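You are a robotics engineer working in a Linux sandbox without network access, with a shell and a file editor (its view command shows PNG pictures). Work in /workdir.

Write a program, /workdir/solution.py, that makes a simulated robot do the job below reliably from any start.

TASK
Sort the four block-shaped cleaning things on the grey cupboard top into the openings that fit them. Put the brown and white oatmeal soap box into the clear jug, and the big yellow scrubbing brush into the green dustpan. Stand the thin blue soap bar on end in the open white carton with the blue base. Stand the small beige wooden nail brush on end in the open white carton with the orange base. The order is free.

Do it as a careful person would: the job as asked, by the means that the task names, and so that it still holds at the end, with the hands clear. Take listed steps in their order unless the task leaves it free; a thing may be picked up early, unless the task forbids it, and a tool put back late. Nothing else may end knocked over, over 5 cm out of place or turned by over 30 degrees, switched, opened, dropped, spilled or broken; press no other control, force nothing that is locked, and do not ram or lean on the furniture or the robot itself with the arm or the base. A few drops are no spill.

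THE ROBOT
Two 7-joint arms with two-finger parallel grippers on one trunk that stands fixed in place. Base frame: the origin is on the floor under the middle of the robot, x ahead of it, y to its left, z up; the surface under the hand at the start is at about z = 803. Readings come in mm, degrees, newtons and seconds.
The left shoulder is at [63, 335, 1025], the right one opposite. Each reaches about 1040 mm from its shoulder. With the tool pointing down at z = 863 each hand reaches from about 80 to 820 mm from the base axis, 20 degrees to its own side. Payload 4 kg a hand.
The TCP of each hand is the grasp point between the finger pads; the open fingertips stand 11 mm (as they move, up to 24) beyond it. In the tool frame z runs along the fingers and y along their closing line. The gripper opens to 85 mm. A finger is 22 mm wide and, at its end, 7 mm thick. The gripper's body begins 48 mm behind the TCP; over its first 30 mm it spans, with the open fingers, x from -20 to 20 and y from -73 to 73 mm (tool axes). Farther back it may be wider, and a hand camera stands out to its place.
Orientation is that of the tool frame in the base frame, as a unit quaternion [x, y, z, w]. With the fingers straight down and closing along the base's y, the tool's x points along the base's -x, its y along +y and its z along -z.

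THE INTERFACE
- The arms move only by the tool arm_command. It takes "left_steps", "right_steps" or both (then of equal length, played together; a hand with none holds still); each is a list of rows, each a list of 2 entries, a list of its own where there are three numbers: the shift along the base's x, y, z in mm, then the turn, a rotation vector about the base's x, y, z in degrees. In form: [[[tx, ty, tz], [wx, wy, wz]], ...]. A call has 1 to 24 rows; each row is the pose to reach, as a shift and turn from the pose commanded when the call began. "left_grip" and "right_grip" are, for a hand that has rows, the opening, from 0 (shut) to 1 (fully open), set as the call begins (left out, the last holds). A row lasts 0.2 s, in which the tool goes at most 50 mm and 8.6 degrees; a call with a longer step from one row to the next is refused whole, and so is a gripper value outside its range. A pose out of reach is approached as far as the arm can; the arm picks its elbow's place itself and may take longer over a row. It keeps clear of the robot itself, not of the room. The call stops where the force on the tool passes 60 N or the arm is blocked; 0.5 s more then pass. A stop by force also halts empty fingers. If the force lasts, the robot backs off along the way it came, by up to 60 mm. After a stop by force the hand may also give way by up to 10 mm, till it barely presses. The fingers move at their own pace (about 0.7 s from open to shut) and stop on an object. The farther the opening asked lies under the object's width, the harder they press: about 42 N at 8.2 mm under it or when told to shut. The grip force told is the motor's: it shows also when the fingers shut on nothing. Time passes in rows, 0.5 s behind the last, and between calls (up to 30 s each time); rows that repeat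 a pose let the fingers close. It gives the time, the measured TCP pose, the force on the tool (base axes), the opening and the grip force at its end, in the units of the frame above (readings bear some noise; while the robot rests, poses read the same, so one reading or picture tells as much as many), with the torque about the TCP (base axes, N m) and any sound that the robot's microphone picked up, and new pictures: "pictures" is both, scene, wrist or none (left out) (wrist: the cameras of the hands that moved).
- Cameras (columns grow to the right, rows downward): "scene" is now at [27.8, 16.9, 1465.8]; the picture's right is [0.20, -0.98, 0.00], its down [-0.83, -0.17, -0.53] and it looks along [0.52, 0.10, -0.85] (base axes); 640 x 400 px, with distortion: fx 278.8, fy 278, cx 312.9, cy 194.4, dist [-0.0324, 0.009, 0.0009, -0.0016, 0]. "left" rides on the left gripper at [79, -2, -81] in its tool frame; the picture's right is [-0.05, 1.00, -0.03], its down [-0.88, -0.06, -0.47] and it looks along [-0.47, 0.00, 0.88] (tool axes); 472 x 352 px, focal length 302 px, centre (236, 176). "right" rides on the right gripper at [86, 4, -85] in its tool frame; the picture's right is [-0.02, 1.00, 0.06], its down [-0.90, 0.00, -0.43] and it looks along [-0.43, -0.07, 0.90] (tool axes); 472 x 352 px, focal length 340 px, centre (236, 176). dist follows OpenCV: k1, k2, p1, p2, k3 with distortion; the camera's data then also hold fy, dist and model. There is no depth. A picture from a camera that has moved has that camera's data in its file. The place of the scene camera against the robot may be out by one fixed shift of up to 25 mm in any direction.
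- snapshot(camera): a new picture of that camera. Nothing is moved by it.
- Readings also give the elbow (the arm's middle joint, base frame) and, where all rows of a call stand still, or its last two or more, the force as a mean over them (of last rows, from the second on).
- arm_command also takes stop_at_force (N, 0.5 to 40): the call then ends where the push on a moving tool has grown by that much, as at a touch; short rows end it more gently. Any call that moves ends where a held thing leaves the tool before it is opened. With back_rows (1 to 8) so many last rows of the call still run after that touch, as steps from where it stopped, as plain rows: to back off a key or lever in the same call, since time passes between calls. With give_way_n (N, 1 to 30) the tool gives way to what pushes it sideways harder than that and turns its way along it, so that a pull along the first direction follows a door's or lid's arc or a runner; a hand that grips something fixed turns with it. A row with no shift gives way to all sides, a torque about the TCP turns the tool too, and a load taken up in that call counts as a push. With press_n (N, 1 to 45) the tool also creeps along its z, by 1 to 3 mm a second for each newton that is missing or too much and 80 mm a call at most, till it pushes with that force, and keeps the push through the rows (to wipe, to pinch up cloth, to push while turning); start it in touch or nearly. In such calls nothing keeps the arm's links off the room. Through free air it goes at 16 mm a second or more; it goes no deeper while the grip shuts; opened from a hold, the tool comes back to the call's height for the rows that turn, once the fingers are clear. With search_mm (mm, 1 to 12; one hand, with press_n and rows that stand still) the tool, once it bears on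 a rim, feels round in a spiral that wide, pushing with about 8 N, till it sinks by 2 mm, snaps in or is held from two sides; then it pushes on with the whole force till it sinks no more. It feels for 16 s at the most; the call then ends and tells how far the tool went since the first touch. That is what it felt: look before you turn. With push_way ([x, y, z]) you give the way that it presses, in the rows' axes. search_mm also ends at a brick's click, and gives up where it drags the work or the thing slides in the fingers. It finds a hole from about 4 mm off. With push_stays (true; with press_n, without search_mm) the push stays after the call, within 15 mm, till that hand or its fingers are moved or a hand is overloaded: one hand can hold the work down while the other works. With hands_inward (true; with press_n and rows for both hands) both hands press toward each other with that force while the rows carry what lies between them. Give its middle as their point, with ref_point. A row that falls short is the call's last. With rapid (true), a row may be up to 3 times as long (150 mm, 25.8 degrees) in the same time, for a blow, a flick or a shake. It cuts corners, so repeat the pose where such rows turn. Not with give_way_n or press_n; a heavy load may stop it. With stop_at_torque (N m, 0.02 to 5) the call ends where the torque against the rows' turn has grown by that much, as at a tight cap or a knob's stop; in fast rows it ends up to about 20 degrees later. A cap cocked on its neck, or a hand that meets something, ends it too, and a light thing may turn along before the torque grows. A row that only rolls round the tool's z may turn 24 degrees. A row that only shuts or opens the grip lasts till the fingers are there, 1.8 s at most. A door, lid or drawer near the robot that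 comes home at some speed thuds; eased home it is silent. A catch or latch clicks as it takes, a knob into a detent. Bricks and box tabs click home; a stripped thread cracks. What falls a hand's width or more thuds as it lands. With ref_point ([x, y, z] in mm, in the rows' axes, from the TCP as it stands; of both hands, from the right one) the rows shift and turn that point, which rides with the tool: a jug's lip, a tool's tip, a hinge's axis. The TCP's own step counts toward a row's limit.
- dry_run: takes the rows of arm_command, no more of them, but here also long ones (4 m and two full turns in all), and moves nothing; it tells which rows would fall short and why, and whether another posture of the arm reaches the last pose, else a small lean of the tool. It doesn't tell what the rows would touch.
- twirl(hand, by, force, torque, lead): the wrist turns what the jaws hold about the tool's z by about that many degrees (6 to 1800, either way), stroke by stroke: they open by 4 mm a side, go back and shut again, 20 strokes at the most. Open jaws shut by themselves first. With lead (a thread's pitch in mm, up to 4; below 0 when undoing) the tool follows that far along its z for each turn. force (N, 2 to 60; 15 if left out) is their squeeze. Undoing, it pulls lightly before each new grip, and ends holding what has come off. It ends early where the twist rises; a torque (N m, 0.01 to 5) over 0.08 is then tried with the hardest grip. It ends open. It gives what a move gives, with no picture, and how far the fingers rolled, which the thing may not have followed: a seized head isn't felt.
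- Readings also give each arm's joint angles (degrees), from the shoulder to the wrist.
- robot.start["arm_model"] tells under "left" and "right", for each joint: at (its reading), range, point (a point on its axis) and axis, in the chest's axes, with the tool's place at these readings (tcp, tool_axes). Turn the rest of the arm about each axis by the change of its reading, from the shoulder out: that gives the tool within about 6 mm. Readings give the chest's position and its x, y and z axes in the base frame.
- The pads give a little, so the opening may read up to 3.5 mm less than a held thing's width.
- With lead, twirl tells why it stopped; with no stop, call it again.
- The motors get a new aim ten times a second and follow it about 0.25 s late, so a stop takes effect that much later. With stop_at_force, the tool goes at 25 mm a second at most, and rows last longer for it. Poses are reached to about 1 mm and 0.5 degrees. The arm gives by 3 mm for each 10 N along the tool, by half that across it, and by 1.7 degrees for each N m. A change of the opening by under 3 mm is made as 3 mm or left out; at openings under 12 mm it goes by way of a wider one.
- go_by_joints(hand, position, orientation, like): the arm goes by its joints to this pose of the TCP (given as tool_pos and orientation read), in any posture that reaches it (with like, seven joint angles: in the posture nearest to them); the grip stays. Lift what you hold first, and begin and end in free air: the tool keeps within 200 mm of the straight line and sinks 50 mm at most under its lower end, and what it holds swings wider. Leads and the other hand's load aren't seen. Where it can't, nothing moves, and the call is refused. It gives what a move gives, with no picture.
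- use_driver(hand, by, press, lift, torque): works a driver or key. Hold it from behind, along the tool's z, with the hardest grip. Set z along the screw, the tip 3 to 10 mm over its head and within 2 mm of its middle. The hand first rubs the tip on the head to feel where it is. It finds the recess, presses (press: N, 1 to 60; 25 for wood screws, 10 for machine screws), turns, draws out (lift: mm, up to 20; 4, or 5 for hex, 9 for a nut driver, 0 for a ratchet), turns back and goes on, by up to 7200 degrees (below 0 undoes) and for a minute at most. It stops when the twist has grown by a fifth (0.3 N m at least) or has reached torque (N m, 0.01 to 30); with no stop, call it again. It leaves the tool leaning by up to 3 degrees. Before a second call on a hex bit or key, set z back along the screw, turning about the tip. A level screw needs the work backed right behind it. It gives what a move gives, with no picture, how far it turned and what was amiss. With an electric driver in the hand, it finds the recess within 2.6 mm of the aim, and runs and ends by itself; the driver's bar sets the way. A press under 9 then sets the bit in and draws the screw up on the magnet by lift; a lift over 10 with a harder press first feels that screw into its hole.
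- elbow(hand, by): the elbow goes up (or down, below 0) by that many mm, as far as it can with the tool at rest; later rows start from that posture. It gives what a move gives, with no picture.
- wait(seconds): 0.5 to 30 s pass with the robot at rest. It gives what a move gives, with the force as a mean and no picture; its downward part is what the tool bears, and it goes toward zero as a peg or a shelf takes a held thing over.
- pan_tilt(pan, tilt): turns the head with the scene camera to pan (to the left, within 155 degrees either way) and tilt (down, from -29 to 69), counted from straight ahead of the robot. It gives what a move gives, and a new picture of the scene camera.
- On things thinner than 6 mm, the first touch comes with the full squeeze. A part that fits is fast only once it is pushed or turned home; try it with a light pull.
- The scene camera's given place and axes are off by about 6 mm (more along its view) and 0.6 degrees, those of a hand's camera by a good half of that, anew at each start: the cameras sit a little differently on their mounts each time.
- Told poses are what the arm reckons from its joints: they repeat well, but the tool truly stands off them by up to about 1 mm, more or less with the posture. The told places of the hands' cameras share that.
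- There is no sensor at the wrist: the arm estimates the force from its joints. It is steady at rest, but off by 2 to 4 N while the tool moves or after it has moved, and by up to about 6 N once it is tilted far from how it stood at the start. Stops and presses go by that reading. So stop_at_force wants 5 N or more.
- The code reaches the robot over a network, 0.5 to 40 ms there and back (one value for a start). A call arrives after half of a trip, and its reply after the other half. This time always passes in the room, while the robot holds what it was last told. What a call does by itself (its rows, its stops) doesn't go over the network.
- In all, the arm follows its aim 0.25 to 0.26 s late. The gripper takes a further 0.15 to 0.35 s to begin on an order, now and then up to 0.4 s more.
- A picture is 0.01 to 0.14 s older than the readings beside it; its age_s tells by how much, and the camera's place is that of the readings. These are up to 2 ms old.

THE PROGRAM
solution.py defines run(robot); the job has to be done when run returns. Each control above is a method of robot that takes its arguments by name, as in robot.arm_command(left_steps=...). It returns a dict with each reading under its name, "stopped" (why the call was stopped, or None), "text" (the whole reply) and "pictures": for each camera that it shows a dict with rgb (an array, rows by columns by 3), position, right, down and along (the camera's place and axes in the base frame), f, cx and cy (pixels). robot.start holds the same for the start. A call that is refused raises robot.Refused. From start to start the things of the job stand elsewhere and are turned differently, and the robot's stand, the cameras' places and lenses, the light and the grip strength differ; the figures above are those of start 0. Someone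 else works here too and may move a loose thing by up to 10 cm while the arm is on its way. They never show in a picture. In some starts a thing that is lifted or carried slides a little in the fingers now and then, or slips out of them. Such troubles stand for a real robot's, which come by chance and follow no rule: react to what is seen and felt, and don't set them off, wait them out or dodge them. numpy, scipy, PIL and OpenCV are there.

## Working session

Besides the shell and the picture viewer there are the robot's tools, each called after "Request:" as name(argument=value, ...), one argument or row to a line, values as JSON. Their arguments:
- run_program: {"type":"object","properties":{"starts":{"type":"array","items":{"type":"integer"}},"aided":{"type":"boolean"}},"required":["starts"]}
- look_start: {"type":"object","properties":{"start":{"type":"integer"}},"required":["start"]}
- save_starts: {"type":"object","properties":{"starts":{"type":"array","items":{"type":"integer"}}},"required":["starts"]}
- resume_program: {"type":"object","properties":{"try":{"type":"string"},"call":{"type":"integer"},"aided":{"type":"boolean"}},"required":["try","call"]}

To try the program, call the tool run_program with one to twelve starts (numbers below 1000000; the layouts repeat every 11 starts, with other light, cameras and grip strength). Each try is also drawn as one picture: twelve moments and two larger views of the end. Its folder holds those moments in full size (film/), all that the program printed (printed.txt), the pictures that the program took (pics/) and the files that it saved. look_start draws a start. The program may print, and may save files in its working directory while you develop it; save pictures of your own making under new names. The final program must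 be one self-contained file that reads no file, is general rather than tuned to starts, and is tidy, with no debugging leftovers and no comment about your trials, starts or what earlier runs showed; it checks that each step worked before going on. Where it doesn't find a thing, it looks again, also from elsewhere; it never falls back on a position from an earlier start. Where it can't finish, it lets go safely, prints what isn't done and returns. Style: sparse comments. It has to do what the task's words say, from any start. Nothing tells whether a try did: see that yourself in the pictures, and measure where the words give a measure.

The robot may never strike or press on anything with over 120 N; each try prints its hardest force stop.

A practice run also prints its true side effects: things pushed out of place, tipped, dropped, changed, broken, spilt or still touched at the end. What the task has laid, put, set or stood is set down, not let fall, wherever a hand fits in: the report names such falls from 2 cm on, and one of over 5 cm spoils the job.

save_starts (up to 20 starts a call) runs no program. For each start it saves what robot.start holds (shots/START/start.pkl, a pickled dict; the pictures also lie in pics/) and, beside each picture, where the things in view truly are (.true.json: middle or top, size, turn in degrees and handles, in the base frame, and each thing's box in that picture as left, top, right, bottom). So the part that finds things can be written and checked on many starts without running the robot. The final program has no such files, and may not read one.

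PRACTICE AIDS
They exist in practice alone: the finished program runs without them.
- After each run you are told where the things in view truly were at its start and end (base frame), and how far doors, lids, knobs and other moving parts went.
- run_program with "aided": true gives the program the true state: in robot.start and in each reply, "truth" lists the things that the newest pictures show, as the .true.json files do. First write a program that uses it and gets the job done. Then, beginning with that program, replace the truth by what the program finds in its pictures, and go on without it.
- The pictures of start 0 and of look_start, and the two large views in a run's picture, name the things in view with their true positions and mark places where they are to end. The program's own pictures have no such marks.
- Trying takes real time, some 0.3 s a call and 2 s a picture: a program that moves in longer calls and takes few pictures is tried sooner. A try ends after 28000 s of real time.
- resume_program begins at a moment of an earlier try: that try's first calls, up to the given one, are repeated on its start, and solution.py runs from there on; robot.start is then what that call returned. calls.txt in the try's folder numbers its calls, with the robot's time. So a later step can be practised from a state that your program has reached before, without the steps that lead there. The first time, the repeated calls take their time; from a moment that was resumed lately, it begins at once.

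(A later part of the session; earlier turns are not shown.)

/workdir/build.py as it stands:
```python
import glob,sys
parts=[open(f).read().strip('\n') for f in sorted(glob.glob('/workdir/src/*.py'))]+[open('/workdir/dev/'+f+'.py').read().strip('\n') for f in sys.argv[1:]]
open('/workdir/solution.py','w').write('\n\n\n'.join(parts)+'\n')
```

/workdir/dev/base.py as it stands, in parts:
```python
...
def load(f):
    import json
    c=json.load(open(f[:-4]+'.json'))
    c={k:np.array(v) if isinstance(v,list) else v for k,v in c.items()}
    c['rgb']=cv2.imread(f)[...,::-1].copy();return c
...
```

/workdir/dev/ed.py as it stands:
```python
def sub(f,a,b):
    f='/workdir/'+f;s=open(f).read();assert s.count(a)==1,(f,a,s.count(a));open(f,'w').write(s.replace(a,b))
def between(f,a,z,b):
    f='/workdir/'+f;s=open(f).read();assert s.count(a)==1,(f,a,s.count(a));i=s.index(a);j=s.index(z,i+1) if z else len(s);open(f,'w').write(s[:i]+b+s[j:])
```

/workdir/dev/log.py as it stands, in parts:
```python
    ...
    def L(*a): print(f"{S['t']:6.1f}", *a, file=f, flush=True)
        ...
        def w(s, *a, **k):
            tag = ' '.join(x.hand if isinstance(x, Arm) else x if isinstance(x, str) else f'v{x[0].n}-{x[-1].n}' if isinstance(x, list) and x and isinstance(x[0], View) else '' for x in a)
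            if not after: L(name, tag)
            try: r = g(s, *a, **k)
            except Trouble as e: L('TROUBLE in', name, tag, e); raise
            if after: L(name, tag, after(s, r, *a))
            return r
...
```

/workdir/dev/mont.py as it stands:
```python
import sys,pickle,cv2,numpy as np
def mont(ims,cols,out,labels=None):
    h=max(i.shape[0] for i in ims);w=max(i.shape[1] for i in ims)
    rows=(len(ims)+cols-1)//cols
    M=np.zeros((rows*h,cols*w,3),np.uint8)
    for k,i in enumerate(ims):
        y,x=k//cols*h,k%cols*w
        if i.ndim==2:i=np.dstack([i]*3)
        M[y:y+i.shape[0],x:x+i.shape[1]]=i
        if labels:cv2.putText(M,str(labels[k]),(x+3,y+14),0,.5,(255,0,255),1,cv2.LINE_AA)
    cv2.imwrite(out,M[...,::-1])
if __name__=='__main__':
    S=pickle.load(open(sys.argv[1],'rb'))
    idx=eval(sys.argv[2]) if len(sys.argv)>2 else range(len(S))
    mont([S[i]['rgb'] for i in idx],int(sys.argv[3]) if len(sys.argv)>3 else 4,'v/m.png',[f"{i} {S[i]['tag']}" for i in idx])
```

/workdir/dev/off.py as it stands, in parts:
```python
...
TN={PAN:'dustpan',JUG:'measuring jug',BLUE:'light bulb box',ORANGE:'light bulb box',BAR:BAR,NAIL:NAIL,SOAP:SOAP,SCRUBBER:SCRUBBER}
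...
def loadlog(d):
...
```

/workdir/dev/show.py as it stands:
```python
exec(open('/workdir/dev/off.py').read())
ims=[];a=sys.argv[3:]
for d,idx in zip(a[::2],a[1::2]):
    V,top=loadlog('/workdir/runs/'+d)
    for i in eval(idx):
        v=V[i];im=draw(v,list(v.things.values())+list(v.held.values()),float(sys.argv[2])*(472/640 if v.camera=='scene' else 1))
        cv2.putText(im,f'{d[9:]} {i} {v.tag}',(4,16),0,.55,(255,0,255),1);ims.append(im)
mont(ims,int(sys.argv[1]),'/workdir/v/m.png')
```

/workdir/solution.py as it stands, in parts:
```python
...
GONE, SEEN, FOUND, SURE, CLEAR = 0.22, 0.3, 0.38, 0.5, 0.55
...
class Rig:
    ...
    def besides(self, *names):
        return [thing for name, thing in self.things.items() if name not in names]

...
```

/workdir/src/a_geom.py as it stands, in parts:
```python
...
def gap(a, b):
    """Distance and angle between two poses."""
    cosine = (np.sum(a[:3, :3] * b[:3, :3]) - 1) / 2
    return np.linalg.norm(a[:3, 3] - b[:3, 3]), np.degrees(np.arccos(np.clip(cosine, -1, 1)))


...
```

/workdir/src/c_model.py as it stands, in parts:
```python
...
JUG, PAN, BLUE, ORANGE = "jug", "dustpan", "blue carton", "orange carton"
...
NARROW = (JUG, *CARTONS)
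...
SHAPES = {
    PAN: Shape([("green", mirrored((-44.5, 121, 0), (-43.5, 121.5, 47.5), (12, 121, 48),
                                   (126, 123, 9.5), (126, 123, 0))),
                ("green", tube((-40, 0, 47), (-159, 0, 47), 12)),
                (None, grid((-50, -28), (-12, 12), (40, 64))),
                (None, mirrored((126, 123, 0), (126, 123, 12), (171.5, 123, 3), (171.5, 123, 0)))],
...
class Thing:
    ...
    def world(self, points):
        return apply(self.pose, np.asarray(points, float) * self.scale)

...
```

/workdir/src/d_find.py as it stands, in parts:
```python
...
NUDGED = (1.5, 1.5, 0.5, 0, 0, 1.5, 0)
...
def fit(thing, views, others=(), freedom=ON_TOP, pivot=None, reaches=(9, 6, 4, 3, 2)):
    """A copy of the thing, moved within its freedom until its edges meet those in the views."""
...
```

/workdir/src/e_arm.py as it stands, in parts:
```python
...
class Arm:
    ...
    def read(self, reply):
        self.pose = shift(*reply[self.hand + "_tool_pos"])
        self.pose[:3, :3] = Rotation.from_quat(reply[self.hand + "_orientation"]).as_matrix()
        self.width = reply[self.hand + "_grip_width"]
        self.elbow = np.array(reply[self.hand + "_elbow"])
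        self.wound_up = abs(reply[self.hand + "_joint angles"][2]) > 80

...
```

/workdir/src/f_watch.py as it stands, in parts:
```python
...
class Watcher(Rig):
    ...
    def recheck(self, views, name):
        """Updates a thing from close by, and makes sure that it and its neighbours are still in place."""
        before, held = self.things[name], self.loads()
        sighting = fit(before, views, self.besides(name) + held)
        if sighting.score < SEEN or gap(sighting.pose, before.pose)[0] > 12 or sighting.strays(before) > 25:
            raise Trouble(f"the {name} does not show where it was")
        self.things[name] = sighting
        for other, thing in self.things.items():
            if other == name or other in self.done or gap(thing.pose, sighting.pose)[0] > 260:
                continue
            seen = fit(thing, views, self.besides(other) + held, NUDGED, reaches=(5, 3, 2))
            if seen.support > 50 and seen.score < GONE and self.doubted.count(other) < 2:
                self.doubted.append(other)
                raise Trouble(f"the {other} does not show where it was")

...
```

```bash
cd /workdir && cp dev/solution_026.py solution.py && ./sm 027; for s in 100 102 104 107 108 110; do grep -o -E "take_stock v[0-9]+-[0-9]+" runs/027_start$s/log.txt | tr '\n' ' '; echo; done; W=150 ./lg 027_start108 395 600 | cut -c1-150 | head -70
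```

```text
== 027_start100 scru [42.3 -1.6 45.7] 0;soap [-1.4 -3.7 49.7] 90;nail [-6.2 1.8 50.7] 90;blue [ 4.6 -4.1 31.7] 90;
 97.4 TROUBLE in pick scrubbing brush left the scrubbing brush does not show where it was
 188.4 measure left v31-32 moved 9.4 score 0.76 at [-7.4 0.1 46.4] err[-0. -0.4 2. ] tilt 2/3
 345.0 measure left v55-57 moved 27.1 score 0.66 at [-0.6 0. 29. ] err[-0.6 0. 0.2] tilt 44/44
 567.8 measure right v92-94 moved 8.5 score 0.47 at [ 0.2 2.1 49.4] err[0.1 1.7 1.3] tilt 135/132
 640.5 measure left v103-105 moved 9.0 score 0.69 at [-0.9 0.2 44.9] err[0.2 0.3 0.3] tilt 45/45
== 027_start102 scru [42. -1.6 45.6] 0;soap [ 1.9 -6.3 49.6] 90;nail [-5.7 -6.3 49.6] 90;blue [ 0.7 -0.4 31.6] 90;
 103.5 measure left v16-17 moved 8.1 score 0.68 at [-5. -0.2 42.4] err[-2.9 -0.1 2.9] tilt 1/3
== 027_start104 scru [42.3 -0.6 46.6] 0;soap [ 4.6 -6.1 51.6] 90;nail [-1. -3.9 51.6] 85;blue [-0.7 -1.5 33.6] 90;
 189.6 measure right v27-29 moved 13.3 score 0.58 at [17.5 0. 58.8] err[-0.4 -0.3 0.9] tilt 135/136
 346.7 measure right v54-56 moved 8.1 score 0.71 at [15.4 0.6 49. ] err[-1.1 1.3 -0.9] tilt 45/44
 409.2 TROUBLE in hand_over right the right hand has lost what it held
 572.8 measure left v90-92 moved 7.3 score 0.70 at [ 7.2 0.4 42.5] err[-0.7 0.3 -0.6] tilt 135/135
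== 027_start107 scru [40.8 -2. 45.7] 0;soap [ 8.9 -4.7 49.7] 90;nail [ 2.2 2.4 50.7] 90;blue [ 0.8 -1.1 31.7] 90;
 111.5 measure left v16-17 moved 12.3 score 0.77 at [-6.3 0.6 48.1] err[-1.1 0.2 2.8] tilt 1/2
 250.5 measure left v37-39 moved 15.1 score 0.54 at [-2.3 -0.2 65.9] err[-0.7 0.5 0. ] tilt 135/134
 269.1 measure left v40-42 moved 7.0 score 0.63 at [ 2.5 0.6 63.9] err[ 1.6 0.3 -1.7] tilt 75/75
 288.1 measure right v43-45 moved 7.4 score 0.49 at [10.9 0.5 45.4] err[-0.5 0.2 -0. ] tilt 46/45
 443.2 TROUBLE in pick blue soap bar left the left hand has lost what it held
 547.5 TROUBLE in hand_over left the left hand has lost what it held
== 027_start108 scru [41.1 -0.4 46.2] 0;soap [-2.9 -1.6 51.2] 90;nail [-6.7 -0.8 51.2] 90;blue [ 0.6 -0.5 33.2] 90;
 110.9 measure left v16-17 moved 8.8 score 0.79 at [-6.3 0.5 46. ] err[-0. 0.4 2.6] tilt 1/1
 250.8 TROUBLE in pick nail brush left the nail brush does not show where it was
 345.7 TROUBLE in pick nail brush left the left hand has lost what it held
 598.4 TROUBLE in pick blue soap bar left the left hand has lost what it held
== 027_start110 scru [41. -0.3 46.5] 0;soap [ 1.2 -2.1 50.5] 90;nail [ 0. -7.2 50.5] 83;blue [ 2.9 -4.4 32.5] 90;
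 189.7 measure left v27-29 moved 7.6 score 0.61 at [15.3 0.4 51.3] err[-0.3 0.8 0.4] tilt 135/135
 275.3 measure left v40-42 moved 8.6 score 0.72 at [-2.3 -0. 14.7] err[0.1 0.5 2.7] tilt 39/42
 325.8 measure right v48-50 moved 14.9 score 0.72 at [-5. -0.7 56.8] err[ 0.4 -0.9 1.4] tilt 135/135
take_stock v1-11 take_stock v16-26 take_stock v112-122 
take_stock v1-11 take_stock v68-77 
take_stock v1-11 take_stock v67-77 take_stock v99-109 
take_stock v1-11 take_stock v72-82 take_stock v87-97 take_stock v114-124 
take_stock v1-11 take_stock v40-50 take_stock v55-65 take_stock v99-109 take_stock v126-136 
take_stock v1-11 take_stock v79-89 
 413.4 take_stock v55-65 dustpa 0.58 [467. 282. 804.] | blue c 0.61 [ 638. -328. 804.] | orange 0.59 [ 631. -231. 804.] | blue s 0.63 [ 375. -272. 808
 413.4 plan_pick nail brush right lean/roll [12. 0.] at [-2.3 0. 8.8] w 54 cost 0.0
 413.4 pick nail brush right 
 437.2 recheck nail brush v66 err[ 1.3 -1.1 -1.2] tilt 0/0 nail b 0.86 n131 d0.5 | blue c 0.58 n59 d0.7 | orange 0.57 n116 d1.5 | blue s 0.74 n98 d0.2
 443.5 recheck nail brush v68 err[ 0.9 -0.9 -1.2] tilt 0/0 nail b 0.84 n180 d0.4 | blue c 0.62 n44 d0.7 | orange 0.23 n7 d0.4 | blue s 0.56 n35 d0.9 |
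 450.6 hand_over right 
 466.9 measure right v70-72 moved 3.2 score 0.68 at [-0.2 -0.1 9.4] err[-0.9 -0.7 0.7] tilt 50/52
 466.9 hand_over right 
 476.6 measure right v73-75 moved 3.4 score 0.62 at [ 0.7 -0. 7.6] err[-0.4 0.3 -2.2] tilt 41/41
 486.3 inspect left
 492.7 measure left v76-78 moved 1.4 score 0.81 at [-30.3 0.7 35.1] err[0.6 0.8 0.4] tilt 45/45
 492.7 stow left nail brush 
 505.0 recheck orange carton v79 err[-1. 2.5 -1.2] tilt 0/0 orange 0.57 n29 d5.1 | blue c 0.52 n163 d0.9 | blue s 0.65 n29 d0.4 | jug 0.25 n148 d2.3
 505.0 has_moved v79-80 orange carton False
 505.0 lower left nail brush orange carton 
 509.8 inspect left
 520.4 measure left v81-83 moved 2.8 score 0.82 at [-30.2 0.7 33.6] err[1.3 0.8 0.6] tilt 46/46
 520.4 stow left nail brush 
 532.6 recheck orange carton v84 err[-0.6 2. -1.2] tilt 0/0 orange 0.55 n20 d1.4 | blue c 0.55 n188 d0.7 | blue s 0.65 n29 d0.4 | jug 0.26 n119 d2.3
 532.6 has_moved v84-85 orange carton False
 532.6 lower left nail brush orange carton 
 537.1 inspect left
 547.6 measure left v86-88 moved 2.0 score 0.81 at [-30.9 0.6 34.9] err[0.7 0.4 0.5] tilt 45/46
 547.6 stow left nail brush 
 559.7 recheck orange carton v89 err[-0.3 0.5 -1.2] tilt 0/0 orange 0.53 n26 d2.9 | blue c 0.53 n170 d1.1 | blue s 0.65 n29 d0.4 | jug 0.26 n146 d2.5
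 559.7 has_moved v89-90 orange carton False
 559.7 lower left nail brush orange carton 
 564.5 recheck orange carton v91 err[-1.1 5.5 -1.2] tilt 0/0 orange 0.57 n39 d4.8 | blue c 0.60 n172 d1.9 | jug 0.34 n128 d2.6
 570.4 let_go left orange carton True
 578.0 recheck orange carton v93 err[-1.4 -2.1 -1.2] tilt 0/0 orange 0.64 n238 d7.9 | blue c 0.61 n249 d2.0 | blue s 0.51 n29 d0.3 | jug 0.48 n348 d2.
 578.0 check_stowed left nail brush FINAL [-6.7 -0.8 51.2] tilt 90
 578.0 plan_pick blue soap bar left lean/roll [12. 0.] at [ 4.4 0. 20.4] w 61 cost 0.0
 578.0 pick blue soap bar left 
 585.6 recheck blue soap bar v95 err[-0.2 -0.4 -0.7] tilt 0/0 blue s 0.65 n98 d1.4 | orange 0.67 n83 d1.8
 591.6 recheck blue soap bar v97 err[-0.5 -0.5 -0.7] tilt 0/0 blue s 0.82 n125 d0.4
 598.4 TROUBLE in pick blue soap bar left the left hand has lost what it held
 598.4 survey blue soap bar blue carton
```

```bash
cd /workdir && cat > dev/cart.py <<'E'
exec(open('/workdir/dev/off.py').read())
import re
R=[]
for d in sys.argv[1:]:
    V,top=loadlog(d);L=open(d+'/log.txt').read().split('\n')
    for k,l in enumerate(L):
        m=re.search(r'recheck (\w+ carton|jug) v(\d+)',l)
        if not m:continue
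        n,i=m[1],int(m[2]);v=V[i]
        if not v.held:continue
        T={a:(c if isinstance(c,Thing) else Thing(SHAPES[a],*c)) for a,c in {**v.things,**v.held}.items()}
        b=T.pop(n);tr=[t for w in V[i:i+2] for t in w.truth or [] if t['name']==TN[n]]
        if not tr:continue
        cen=(14,0,72) if n==JUG else (0,0,59)
        t=min(tr,key=lambda t:np.linalg.norm(b.world(cen)-t['centre']))
        e=lambda th:np.linalg.norm((th.world(cen)-t['centre'])[:2])
        if e(b)>30:continue
        f=fit(b,V[i:i+2],list(T.values()));g=fit(b,V[i:i+2],list(T.values()),NUDGED,reaches=(5,3,2))
        R.append((d[5:],n,'has_moved' in L[k+1],f.support,e(b),e(f),e(g),f.score,g.score,gap(f.pose,b.pose)[0]))
pickle.dump(R,open('/tmp/cart.pkl','wb'))
for n in NARROW:
  for first in (True,False):
    for lo,hi in ((0,60),(60,120),(120,999)):
        A=np.array([r[3:] for r in R if r[1]==n and r[2]==first and lo<=r[3]<hi])
        if len(A):print(n,'hover' if first else 'entry',lo,len(A),'mean before/free/nudged',A[:,1:4].mean(0),'max',A[:,1:4].max(0))
for r in R:
    if r[5]>3.5:print(*r[:4],*np.round(r[4:],2))
E
OMP_NUM_THREADS=1 python dev/cart.py runs/027* runs/025* runs/019* runs/018*
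```

```text
jug hover 120 38 mean before/free/nudged [1.2 1.2 1.1] max [2.3 4.6 2.1]
jug entry 120 38 mean before/free/nudged [1.2 1.2 1.2] max [4.6 4.  4.1]
blue carton hover 120 37 mean before/free/nudged [1.1 1.1 1. ] max [2.4 2.4 2.4]
blue carton entry 120 37 mean before/free/nudged [1.1 1.2 1.1] max [2.4 2.8 2.8]
orange carton hover 0 3 mean before/free/nudged [2.6 1.8 2.5] max [3.1 2.7 3. ]
orange carton hover 60 1 mean before/free/nudged [2.4 2.9 2.7] max [2.4 2.9 2.7]
orange carton hover 120 35 mean before/free/nudged [1.5 1.8 1.6] max [4.6 3.2 3.2]
orange carton entry 0 1 mean before/free/nudged [2.  5.6 2.1] max [2.  5.6 2.1]
orange carton entry 120 36 mean before/free/nudged [1.8 1.5 1.6] max [3.2 3.4 3.4]
027_start108 orange carton False 39 1.99 5.62 2.07 0.57 0.52 3.99
019_start45 jug True 455 1.86 4.58 1.65 0.41 0.53 3.53
019_start45 jug False 444 4.58 4.02 4.06 0.41 0.41 0.57
```

```bash
cd /workdir && python dev/show.py 3 0.9 runs/027_start108 "[79,84,89,91,80,92]" 2>&1 | tail -3; W=170 ./lg 027_start108 504 511 a
```

```text
          ~~~~~~~^^^^^^^^^^^^^^^^^^^^
  File "<string>", line 57, in loadlog
FileNotFoundError: [Errno 2] No such file or directory: '/workdir/runs/runs/027_start108/shots.pkl'
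 504.0 . arm_c l 15 {} [ 632. -230. 1044.] w 34.0 F [-0. 5. -1.] q [ 63 58 32 29 2 69 -49] 
 505.0 recheck orange carton v79 err[-1. 2.5 -1.2] tilt 0/0 orange 0.57 n29 d5.1 | blue c 0.52 n163 d0.9 | blue s 0.65 n29 d0.4 | jug 0.25 n148 d2.3
 505.0 has_moved v79-80 orange carton False
 505.0 lower left nail brush orange carton 
 506.2 . arm_c l 3 {'saf': 8} [ 631. -225. 1041.] w 34.0 F [ 0. 4. -0.] q [ 64 56 32 33 3 67 -50] 
 508.5 . arm_c l 10 {'saf': 6} [ 631. -226. 1012.] w 34.0 F [-1. 4. -0.] q [ 65 57 33 38 3 62 -52] STOP stopped in row 9 (left hand): touch
 509.8 . arm_c l 4 {} [ 630. -225. 1044.] w 34.0 F [ 0. 3. -1.] q [ 63 57 32 31 3 69 -50] 
 509.8 inspect left
```

View /workdir/v/m.png

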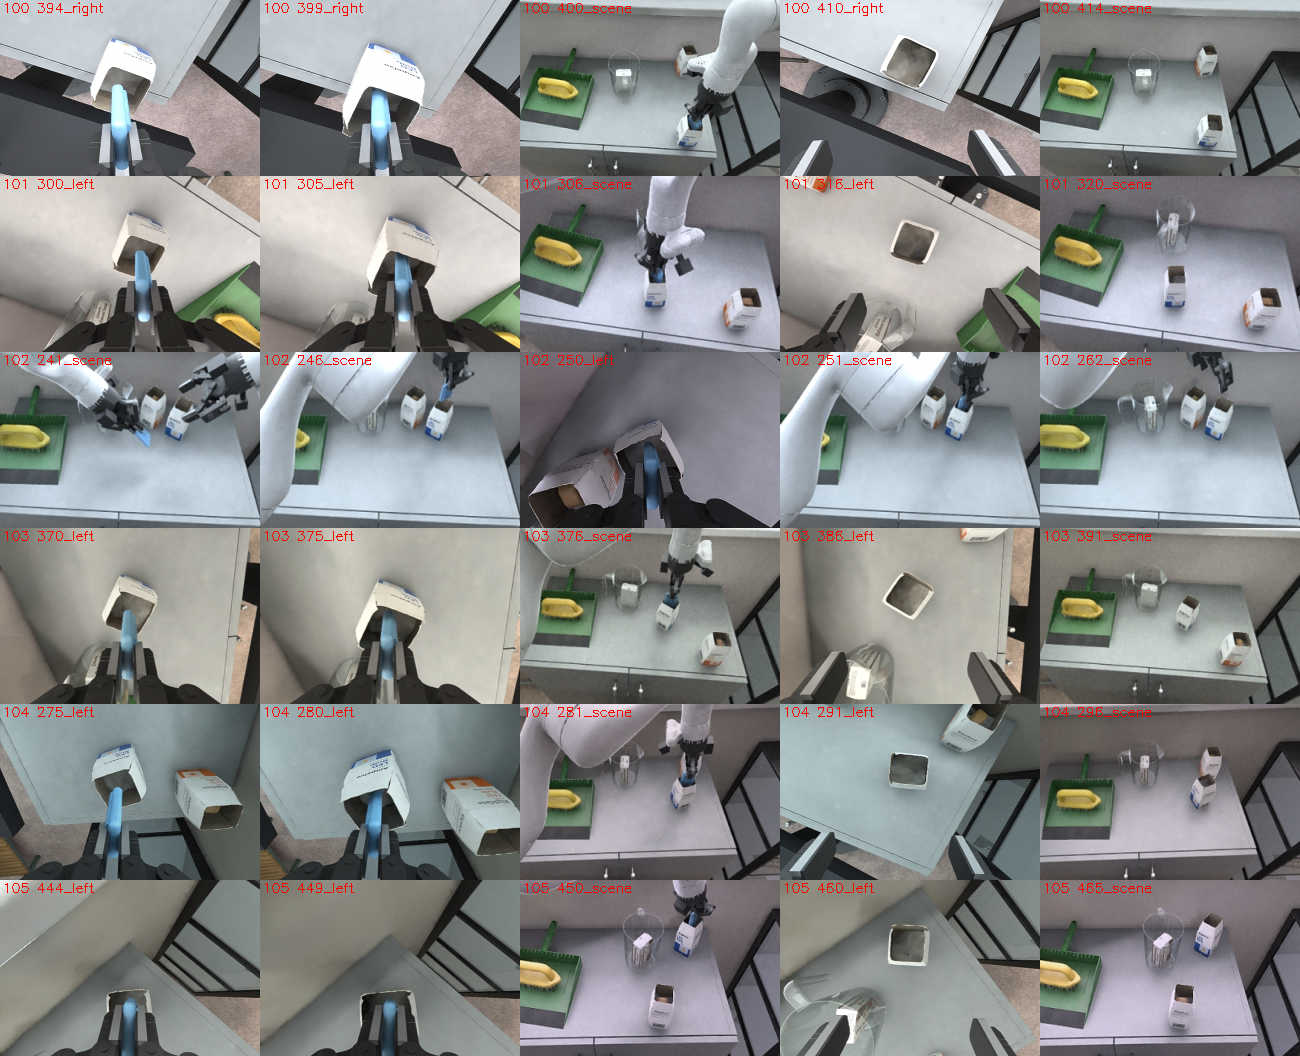

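```bash
cd /workdir && python - <<'E'
exec(open('/workdir/dev/ed.py').read())
sub('src/f_watch.py','''        sighting = fit(before, views, self.besides(name) + held)
        if sighting.score < SEEN''','''        free = fit(before, views, self.besides(name) + held)
        nudged = fit(before, views, self.besides(name) + held, NUDGED, reaches=(5, 3, 2))
        sighting = free if free.score > 1.15 * nudged.score or nudged.score < SEEN else nudged
        if sighting.score < SEEN''')
E
python build.py && awk 'length>120' solution.py | wc -l && tail -3 solution.py && md5sum solution.py
```

```text
0
    sorter.work()
    for name, goal in GOALS.items():
        print(f"The {name} is in the {goal}." if name in sorter.done else f"NOT DONE: the {name} is not in the {goal}.")
9f6f24068e721063e08b7e0dfa71cbd0  solution.py
```

Request:
run_program(
  starts=[200,201,202,203,204,205,206,207,208,209,210],
)

```text
start 200: the program ran to its end; ended at 655 s after 369 calls; force stops 0; side effects: none; picture: runs/028_start200/film.png
truly, at the start (base frame, mm): blue soap bar middle [613.0, -241.0, 808.0], turned -19.0 degrees; light bulb box middle [379.0, -30.0, 863.0], turned 97.0 degrees; nail brush middle [427.0, -271.0, 821.0], turned -50.0 degrees; light bulb box middle [337.0, -268.0, 863.0], turned 2.0 degrees; soap box middle [399.0, -150.0, 821.0], turned -77.0 degrees; measuring jug middle [570.0, -11.0, 876.0], turned 154.0 degrees; scrubbing brush middle [366.0, 141.0, 846.0], turned 175.0 degrees; dustpan middle [520.0, 278.0, 835.0], turned 168.0 degrees
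truly, at the end (base frame, mm): light bulb box middle [379.0, -29.0, 863.0], turned 97.0 degrees; nail brush middle [330.0, -265.0, 854.0], turned -179.0 degrees; light bulb box middle [337.0, -268.0, 863.0], turned 2.0 degrees; soap box middle [593.0, -18.0, 854.0], turned 81.0 degrees; measuring jug middle [570.0, -11.0, 876.0], turned 154.0 degrees; scrubbing brush middle [480.0, 287.0, 849.0], turned -102.0 degrees; dustpan middle [520.0, 278.0, 835.0], turned 168.0 degrees
truly, parts that move: right cupboard door turns from 0 (shut) to 108 (open) degrees: 0 at the start, 0 to 0 on the way, 0 at the end
blue soap bar: the left hand has lost what it held
The scrubbing brush is in the dustpan.
The soap box is in the jug.
The nail brush is in the orange carton.
The blue soap bar is in the blue carton.

start 201: the program ran to its end; ended at 626 s after 365 calls; force stops 0; side effects: none; picture: runs/028_start201/film.png
truly, at the start (base frame, mm): blue soap bar middle [530.0, -299.0, 810.0], turned -111.0 degrees; light bulb box middle [576.0, -148.0, 865.0], turned 63.0 degrees; nail brush middle [439.0, -214.0, 823.0], turned -87.0 degrees; light bulb box middle [615.0, -64.0, 865.0], turned -37.0 degrees; soap box middle [356.0, 18.0, 823.0], turned 162.0 degrees; measuring jug middle [582.0, 93.0, 878.0], turned 109.0 degrees; scrubbing brush middle [381.0, 174.0, 848.0], turned -172.0 degrees; dustpan middle [516.0, 344.0, 838.0], turned -176.0 degrees
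truly, at the end (base frame, mm): light bulb box middle [577.0, -147.0, 865.0], turned 66.0 degrees; nail brush middle [621.0, -59.0, 856.0], turned -127.0 degrees; light bulb box middle [615.0, -63.0, 865.0], turned -37.0 degrees; soap box middle [586.0, 77.0, 856.0], turned 114.0 degrees; measuring jug middle [581.0, 93.0, 878.0], turned 109.0 degrees; scrubbing brush middle [475.0, 341.0, 852.0], turned -86.0 degrees; dustpan middle [516.0, 344.0, 838.0], turned -176.0 degrees
truly, parts that move: right cupboard door turns from 0 (shut) to 108 (open) degrees: 0 at the start, 0 to 0 on the way, 0 at the end; left cupboard door turns from 0 (shut) to 108 (open) degrees: 0 at the start, 0 to 0 on the way, 0 at the end
nail brush: the left hand has lost what it held
The scrubbing brush is in the dustpan.
The soap box is in the jug.
The nail brush is in the orange carton.
The blue soap bar is in the blue carton.

start 202: the program ran to its end; ended at 501 s after 300 calls; force stops 0; side effects: none; picture: runs/028_start202/film.png
truly, at the start (base frame, mm): blue soap bar middle [630.0, -335.0, 810.0], turned 34.0 degrees; light bulb box middle [497.0, -122.0, 864.0], turned -33.0 degrees; nail brush middle [353.0, -30.0, 822.0], turned -90.0 degrees; light bulb box middle [366.0, -267.0, 864.0], turned -89.0 degrees; soap box middle [458.0, -8.0, 822.0], turned 93.0 degrees; measuring jug middle [580.0, 50.0, 878.0], turned 82.0 degrees; scrubbing brush middle [394.0, 127.0, 847.0], turned -169.0 degrees; dustpan middle [536.0, 288.0, 837.0], turned -180.0 degrees
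truly, at the end (base frame, mm): light bulb box middle [497.0, -122.0, 864.0], turned -34.0 degrees; nail brush middle [368.0, -280.0, 856.0], turned 89.0 degrees; light bulb box middle [367.0, -275.0, 864.0], turned -89.0 degrees; soap box middle [579.0, 33.0, 855.0], turned 77.0 degrees; measuring jug middle [580.0, 50.0, 878.0], turned 82.0 degrees; scrubbing brush middle [495.0, 288.0, 851.0], turned -90.0 degrees; dustpan middle [536.0, 289.0, 837.0], turned -180.0 degrees
truly, parts that move: right cupboard door turns from 0 (shut) to 108 (open) degrees: 0 at the start, 0 to 0 on the way, 0 at the end
nail brush: the orange carton does not show where it was
The scrubbing brush is in the dustpan.
The soap box is in the jug.
The nail brush is in the orange carton.
The blue soap bar is in the blue carton.

start 203: the program ran to its end; ended at 627 s after 366 calls; force stops 0; side effects: none; picture: runs/028_start203/film.png
truly, at the start (base frame, mm): blue soap bar middle [413.0, -257.0, 805.0], turned -128.0 degrees; light bulb box middle [486.0, -173.0, 860.0], turned -158.0 degrees; nail brush middle [350.0, 14.0, 818.0], turned 70.0 degrees; light bulb box middle [621.0, -214.0, 860.0], turned 6.0 degrees; soap box middle [451.0, -9.0, 818.0], turned 37.0 degrees; measuring jug middle [577.0, 65.0, 873.0], turned 90.0 degrees; scrubbing brush middle [354.0, 108.0, 843.0], turned -169.0 degrees; dustpan middle [476.0, 289.0, 832.0], turned -176.0 degrees
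truly, at the end (base frame, mm): light bulb box middle [485.0, -173.0, 860.0], turned -157.0 degrees; light bulb box middle [623.0, -205.0, 860.0], turned 6.0 degrees; soap box middle [579.0, 55.0, 851.0], turned -98.0 degrees; measuring jug middle [578.0, 65.0, 873.0], turned 89.0 degrees; scrubbing brush middle [435.0, 286.0, 846.0], turned -86.0 degrees; dustpan middle [476.0, 289.0, 832.0], turned -176.0 degrees
truly, parts that move: right cupboard door turns from 0 (shut) to 108 (open) degrees: 0 at the start, 0 to 0 on the way, 0 at the end
soap box: the right hand has lost what it held
The scrubbing brush is in the dustpan.
The soap box is in the jug.
The nail brush is in the orange carton.
The blue soap bar is in the blue carton.

start 204: the program ran to its end; ended at 622 s after 368 calls; force stops 0; side effects: none; picture: runs/028_start204/film.png
truly, at the start (base frame, mm): blue soap bar middle [541.0, -139.0, 803.0], turned -61.0 degrees; light bulb box middle [660.0, -155.0, 857.0], turned 57.0 degrees; nail brush middle [399.0, -242.0, 815.0], turned -112.0 degrees; light bulb box middle [398.0, -68.0, 857.0], turned -5.0 degrees; soap box middle [450.0, 60.0, 815.0], turned 66.0 degrees; measuring jug middle [607.0, -3.0, 871.0], turned 7.0 degrees; scrubbing brush middle [402.0, 155.0, 840.0], turned -170.0 degrees; dustpan middle [518.0, 311.0, 830.0], turned 176.0 degrees
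truly, at the end (base frame, mm): light bulb box middle [660.0, -155.0, 857.0], turned 57.0 degrees; nail brush middle [391.0, -66.0, 849.0], turned 176.0 degrees; light bulb box middle [397.0, -68.0, 857.0], turned -4.0 degrees; soap box middle [597.0, -8.0, 848.0], turned -9.0 degrees; measuring jug middle [607.0, -3.0, 871.0], turned 7.0 degrees; scrubbing brush middle [476.0, 313.0, 844.0], turned -94.0 degrees; dustpan middle [518.0, 311.0, 830.0], turned 176.0 degrees
truly, parts that move: right cupboard door turns from 0 (shut) to 108 (open) degrees: 0 at the start, 0 to 0 on the way, 0 at the end
The scrubbing brush is in the dustpan.
The soap box is in the jug.
The nail brush is in the orange carton.
The blue soap bar is in the blue carton.

start 205: the program ran to its end; ended at 670 s after 371 calls; force stops 0; side effects: none; picture: runs/028_start205/film.png
truly, at the start (base frame, mm): blue soap bar middle [350.0, -143.0, 808.0], turned 166.0 degrees; light bulb box middle [427.0, -321.0, 863.0], turned -77.0 degrees; nail brush middle [282.0, -238.0, 821.0], turned -84.0 degrees; light bulb box middle [564.0, -197.0, 863.0], turned 177.0 degrees; soap box middle [425.0, -48.0, 821.0], turned 59.0 degrees; measuring jug middle [554.0, 27.0, 876.0], turned 72.0 degrees; scrubbing brush middle [311.0, 4.0, 846.0], turned 89.0 degrees; dustpan middle [450.0, 246.0, 836.0], turned 172.0 degrees
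truly, at the end (base frame, mm): light bulb box middle [427.0, -321.0, 863.0], turned -77.0 degrees; nail brush middle [565.0, -197.0, 854.0], turned -95.0 degrees; light bulb box middle [564.0, -197.0, 863.0], turned 177.0 degrees; soap box middle [555.0, 8.0, 854.0], turned 28.0 degrees; measuring jug middle [554.0, 27.0, 876.0], turned 72.0 degrees; scrubbing brush middle [410.0, 252.0, 850.0], turned -98.0 degrees; dustpan middle [451.0, 246.0, 836.0], turned 172.0 degrees
truly, parts that move: right cupboard door turns from 0 (shut) to 108 (open) degrees: 0 at the start, 0 to 0 on the way, 0 at the end
The scrubbing brush is in the dustpan.
The soap box is in the jug.
The nail brush is in the orange carton.
The blue soap bar is in the blue carton.

start 206: the program ran to its end; ended at 619 s after 365 calls; force stops 0; side effects: none; picture: runs/028_start206/film.png
truly, at the start (base frame, mm): blue soap bar middle [408.0, -201.0, 801.0], turned -151.0 degrees; light bulb box middle [638.0, -149.0, 855.0], turned 55.0 degrees; nail brush middle [673.0, -56.0, 813.0], turned 123.0 degrees; light bulb box middle [509.0, -21.0, 855.0], turned -66.0 degrees; soap box middle [381.0, -28.0, 813.0], turned -31.0 degrees; measuring jug middle [573.0, 137.0, 869.0], turned 26.0 degrees; scrubbing brush middle [383.0, 236.0, 838.0], turned 179.0 degrees; dustpan middle [492.0, 417.0, 828.0], turned -168.0 degrees
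truly, at the end (base frame, mm): light bulb box middle [638.0, -149.0, 855.0], turned 54.0 degrees; nail brush middle [516.0, -32.0, 847.0], turned 113.0 degrees; light bulb box middle [511.0, -27.0, 855.0], turned -67.0 degrees; soap box middle [564.0, 129.0, 846.0], turned 12.0 degrees; measuring jug middle [573.0, 137.0, 869.0], turned 26.0 degrees; scrubbing brush middle [452.0, 412.0, 842.0], turned -79.0 degrees; dustpan middle [492.0, 417.0, 828.0], turned -168.0 degrees
truly, parts that move: right cupboard door turns from 0 (shut) to 108 (open) degrees: 0 at the start, 0 to 0 on the way, 0 at the end
scrubbing brush: the scrubbing brush does not show where it was
blue soap bar: the left hand has lost what it held
The scrubbing brush is in the dustpan.
The soap box is in the jug.
The nail brush is in the orange carton.
The blue soap bar is in the blue carton.

start 207: the program ran to its end; ended at 504 s after 289 calls; force stops 0; side effects: none; picture: runs/028_start207/film.png
truly, at the start (base frame, mm): blue soap bar middle [374.0, -271.0, 809.0], turned 58.0 degrees; light bulb box middle [637.0, -326.0, 864.0], turned 121.0 degrees; nail brush middle [512.0, -229.0, 822.0], turned 121.0 degrees; light bulb box middle [631.0, -229.0, 864.0], turned 103.0 degrees; soap box middle [428.0, -91.0, 822.0], turned -138.0 degrees; measuring jug middle [626.0, -51.0, 877.0], turned 108.0 degrees; scrubbing brush middle [413.0, 51.0, 847.0], turned 178.0 degrees; dustpan middle [468.0, 284.0, 836.0], turned 17.0 degrees
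truly, at the end (base frame, mm): light bulb box middle [637.0, -326.0, 864.0], turned 121.0 degrees; nail brush middle [631.0, -234.0, 855.0], turned 127.0 degrees; light bulb box middle [631.0, -229.0, 864.0], turned 103.0 degrees; soap box middle [642.0, -69.0, 855.0], turned 35.0 degrees; measuring jug middle [626.0, -51.0, 877.0], turned 108.0 degrees; scrubbing brush middle [507.0, 295.0, 850.0], turned 106.0 degrees; dustpan middle [468.0, 284.0, 836.0], turned 17.0 degrees
truly, parts that move: right cupboard door turns from 0 (shut) to 108 (open) degrees: 0 at the start, 0 to 0 on the way, 0 at the end
nail brush: it did not go into the orange carton
The scrubbing brush is in the dustpan.
The soap box is in the jug.
The nail brush is in the orange carton.
The blue soap bar is in the blue carton.

start 208: the program ran to its end; ended at 593 s after 350 calls; force stops 0; side effects: none; picture: runs/028_start208/film.png
truly, at the start (base frame, mm): blue soap bar middle [498.0, -265.0, 798.0], turned 4.0 degrees; light bulb box middle [506.0, -174.0, 852.0], turned 80.0 degrees; nail brush middle [500.0, -80.0, 810.0], turned 152.0 degrees; light bulb box middle [378.0, -169.0, 852.0], turned -88.0 degrees; soap box middle [456.0, 52.0, 810.0], turned 11.0 degrees; measuring jug middle [650.0, 59.0, 866.0], turned 74.0 degrees; scrubbing brush middle [423.0, 132.0, 835.0], turned -172.0 degrees; dustpan middle [562.0, 279.0, 825.0], turned 166.0 degrees
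truly, at the end (base frame, mm): light bulb box middle [506.0, -174.0, 852.0], turned 81.0 degrees; nail brush middle [353.0, -176.0, 842.0], turned 65.0 degrees; light bulb box middle [351.0, -174.0, 852.0], turned -115.0 degrees; soap box middle [657.0, 45.0, 843.0], turned 36.0 degrees; measuring jug middle [650.0, 59.0, 866.0], turned 74.0 degrees; scrubbing brush middle [522.0, 289.0, 839.0], turned -104.0 degrees; dustpan middle [562.0, 279.0, 825.0], turned 166.0 degrees
truly, parts that move: right cupboard door turns from 0 (shut) to 108 (open) degrees: 0 at the start, 0 to 0 on the way, 0 at the end
nail brush: the nail brush does not show where it was
nail brush: the orange carton does not show where it was
The scrubbing brush is in the dustpan.
The soap box is in the jug.
The nail brush is in the orange carton.
The blue soap bar is in the blue carton.

start 209: the program ran to its end; ended at 815 s after 463 calls; force stops 0; side effects: none; picture: runs/028_start209/film.png
truly, at the start (base frame, mm): blue soap bar middle [548.0, -45.0, 808.0], turned -111.0 degrees; light bulb box middle [437.0, -209.0, 862.0], turned -10.0 degrees; nail brush middle [339.0, -255.0, 820.0], turned 125.0 degrees; light bulb box middle [319.0, 70.0, 862.0], turned 16.0 degrees; soap box middle [440.0, 108.0, 820.0], turned 172.0 degrees; measuring jug middle [569.0, 118.0, 876.0], turned 69.0 degrees; scrubbing brush middle [361.0, 220.0, 845.0], turned 175.0 degrees; dustpan middle [509.0, 374.0, 835.0], turned 173.0 degrees
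truly, at the end (base frame, mm): light bulb box middle [437.0, -209.0, 862.0], turned -11.0 degrees; nail brush middle [315.0, 73.0, 854.0], turned 16.0 degrees; light bulb box middle [319.0, 70.0, 862.0], turned 15.0 degrees; soap box middle [566.0, 103.0, 853.0], turned 59.0 degrees; measuring jug middle [570.0, 118.0, 876.0], turned 69.0 degrees; scrubbing brush middle [470.0, 381.0, 849.0], turned -97.0 degrees; dustpan middle [509.0, 374.0, 835.0], turned 173.0 degrees
truly, parts that move: left cupboard door turns from 0 (shut) to 108 (open) degrees: 0 at the start, 0 to 0 on the way, 0 at the end; right cupboard door turns from 0 (shut) to 108 (open) degrees: 0 at the start, 0 to 0 on the way, 0 at the end
scrubbing brush: the left hand has lost what it held
scrubbing brush: the left hand has lost what it held
nail brush: the left hand has lost what it held
The scrubbing brush is in the dustpan.
The soap box is in the jug.
The nail brush is in the orange carton.
The blue soap bar is in the blue carton.

start 210: the program ran to its end; ended at 610 s after 344 calls; force stops 0; side effects: none; picture: runs/028_start210/film.png
truly, at the start (base frame, mm): blue soap bar middle [334.0, -57.0, 796.0], turned 30.0 degrees; light bulb box middle [339.0, -191.0, 850.0], turned -89.0 degrees; nail brush middle [528.0, -186.0, 808.0], turned 123.0 degrees; light bulb box middle [642.0, -205.0, 850.0], turned 13.0 degrees; soap box middle [506.0, -72.0, 808.0], turned 94.0 degrees; measuring jug middle [510.0, 51.0, 864.0], turned -171.0 degrees; scrubbing brush middle [358.0, 62.0, 833.0], turned 116.0 degrees; dustpan middle [505.0, 312.0, 823.0], turned 176.0 degrees
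truly, at the end (base frame, mm): light bulb box middle [339.0, -190.0, 850.0], turned -88.0 degrees; nail brush middle [643.0, -208.0, 842.0], turned 88.0 degrees; light bulb box middle [642.0, -205.0, 850.0], turned 13.0 degrees; soap box middle [524.0, 57.0, 841.0], turned 169.0 degrees; measuring jug middle [510.0, 51.0, 864.0], turned -171.0 degrees; scrubbing brush middle [463.0, 314.0, 837.0], turned -94.0 degrees; dustpan middle [505.0, 312.0, 823.0], turned 176.0 degrees
truly, parts that move: right cupboard door turns from 0 (shut) to 108 (open) degrees: 0 at the start, 0 to 0 on the way, 0 at the end
blue soap bar: the fingers closed to 33 mm, which is not its width
The scrubbing brush is in the dustpan.
The soap box is in the jug.
The nail brush is in the orange carton.
The blue soap bar is in the blue carton.
```

```bash
cd /workdir && cat > dev/near.py <<'E'
# pictures by a hand camera close above a point, with the scene picture after each
import sys,glob,cv2,json,numpy as np
rows=[]
for a in sys.argv[1:]:
    d,x,y,lo=a.split(',');P=sorted(glob.glob(f'runs/{d}/pics/*.png'));t=[];c=np.array([float(x),float(y),890])
    def crop(p,mm):
        j=json.load(open(p[:-3]+'json'));r=c-j['position'];z=r@j['along'];u=(j['cx']+j['f']*(r@j['right'])/z,j['cy']+j['f']*(r@j['down'])/z);s=int(mm*j['f']/z)
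        im=cv2.resize(cv2.getRectSubPix(cv2.imread(p),(s,s),u),(215,215));cv2.putText(im,d[-3:]+' '+p.split('/')[-1][:-4],(2,12),0,.45,(0,0,255));return im
    for i,p in enumerate(P[:-1]):
        j=json.load(open(p[:-3]+'json'))
        if 'scene' not in p and 'scene' in P[i+1] and int(p.split('/')[-1][:3])>int(lo) and np.linalg.norm((c-j['position'])[:2])<150 and j['along'][2]<-.6 and (c-j['position'])@j['along']/np.linalg.norm(c-j['position'])>.85:
            t.append(np.vstack([crop(p,200),crop(P[i+1],260)]))
    t=(t+[np.zeros((430,215,3),np.uint8)]*6)[:6];rows.append(np.hstack(t))
cv2.imwrite('v/m.png',np.vstack(rows))
E
python dev/near.py 028_start208,378,-169,200 028_start202,366,-267,150 026_start108,631,-229,200
```

```text
(no output)
```

View /workdir/v/m.png

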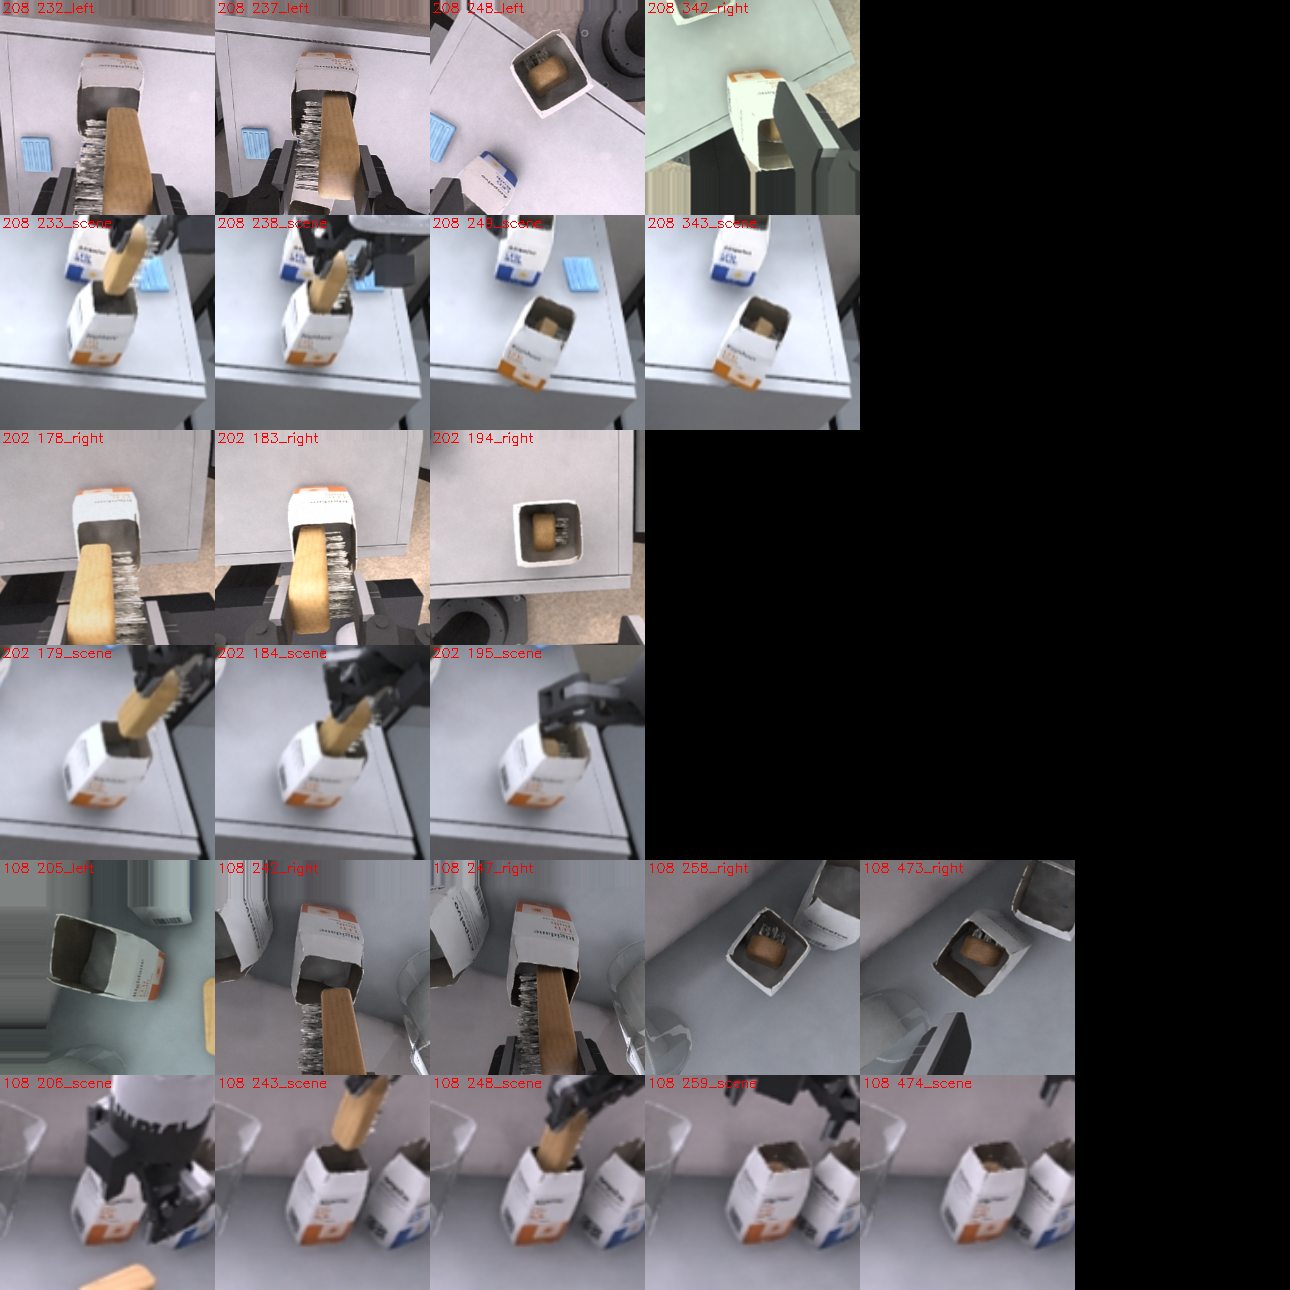

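```bash
cd /workdir && cp solution.py dev/solution_028.py && sed -n 229,250p runs/028_start208/calls.txt | tr '\n' ';'; cat > solution.py <<'E'
import numpy as np
def run(robot):
    s=robot.start
    for h in ('left','right'):print(h,s[h+'_tool_pos'],s[h+'_orientation'],s[h+'_grip_width'],s[h+'_contact_force'])
    for c in ('left','scene'):
        r=robot.snapshot(camera=c)
        print([(t['name'][:5],t['centre'],t['yaw'],t['tilt']) for t in r['truth'] if t['name'] in('nail brush','light bulb box')])
E
```

```text
229 396.3 s arm_command;230 397.3 s wait;231 397.3 s snapshot;232 399.8 s arm_command;233 400.8 s wait;234 400.8 s snapshot;235 403.2 s arm_command;236 404.2 s wait;237 404.2 s snapshot;238 406.3 s arm_command;239 407.3 s wait;240 407.3 s snapshot;241 410.5 s arm_command;242 411.5 s wait;243 411.5 s snapshot;244 415.4 s arm_command;245 420.2 s arm_command;246 421.2 s wait;247 421.2 s snapshot;248 423.8 s arm_command;249 424.8 s wait;250 424.8 s snapshot;
```

Request:
resume_program(
  try="028_start208",
  call=239,
  aided=true,
)

```text
start 208: the program ran to its end; ended at 407 s after 2 calls; force stops 0; side effects: none; picture: runs/029_start208/film.png
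truly, at the start (base frame, mm): blue soap bar middle [498.0, -265.0, 798.0], turned 4.0 degrees; light bulb box middle [506.0, -174.0, 852.0], turned 80.0 degrees; nail brush middle [500.0, -80.0, 810.0], turned 152.0 degrees; light bulb box middle [378.0, -169.0, 852.0], turned -88.0 degrees; soap box middle [456.0, 52.0, 810.0], turned 11.0 degrees; measuring jug middle [650.0, 59.0, 866.0], turned 74.0 degrees; scrubbing brush middle [423.0, 132.0, 835.0], turned -172.0 degrees; dustpan middle [562.0, 279.0, 825.0], turned 166.0 degrees
truly, at the end (base frame, mm): blue soap bar middle [498.0, -265.0, 798.0], turned 4.0 degrees; light bulb box middle [506.0, -174.0, 852.0], turned 80.0 degrees; nail brush middle [353.0, -176.0, 842.0], turned 65.0 degrees; light bulb box middle [351.0, -174.0, 852.0], turned -115.0 degrees; soap box middle [657.0, 45.0, 843.0], turned 36.0 degrees; measuring jug middle [650.0, 59.0, 866.0], turned 74.0 degrees; scrubbing brush middle [522.0, 289.0, 839.0], turned -104.0 degrees; dustpan middle [562.0, 279.0, 825.0], turned 166.0 degrees
truly, parts that move: right cupboard door turns from 0 (shut) to 108 (open) degrees: 0 at the start, 0 to 0 on the way, 0 at the end
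left [473.8, 175.8, 1091.5] [0.985, 0.001, 0.173, 0.002] 85.1 [-0.3, -0.7, -1.0]
right [390.1, -639.6, 1180.3] [0.941, 0.34, -0.001, 0.0] 85.1 [1.7, -0.1, -1.6]
[('light', [506.0, -174.0, 852.0], 80.0, 0), ('nail ', [353.0, -176.0, 842.0], 65.0, 76), ('light', [351.0, -174.0, 852.0], -115.0, 0)]
[('light', [506.0, -174.0, 852.0], 80.0, 0), ('nail ', [353.0, -176.0, 842.0], 65.0, 76), ('light', [351.0, -174.0, 852.0], -115.0, 0)]
```

```bash
cd /workdir && sed -n 203,230p runs/028_start208/calls.txt | tr '\n' ';'
```

```text
203 357.0 s arm_command;204 362.4 s arm_command;205 364.1 s arm_command;206 365.1 s wait;207 365.1 s snapshot;208 365.1 s snapshot;209 366.1 s arm_command;210 368.6 s arm_command;211 369.6 s wait;212 369.6 s snapshot;213 369.6 s snapshot;214 372.4 s arm_command;215 373.7 s arm_command;216 374.6 s arm_command;217 375.9 s arm_command;218 378.1 s arm_command;219 379.8 s arm_command;220 381.5 s arm_command;221 383.0 s arm_command;222 384.0 s wait;223 384.0 s snapshot;224 384.0 s snapshot;225 389.4 s arm_command;226 390.9 s arm_command;227 391.9 s wait;228 391.9 s snapshot;229 396.3 s arm_command;230 397.3 s wait;
```

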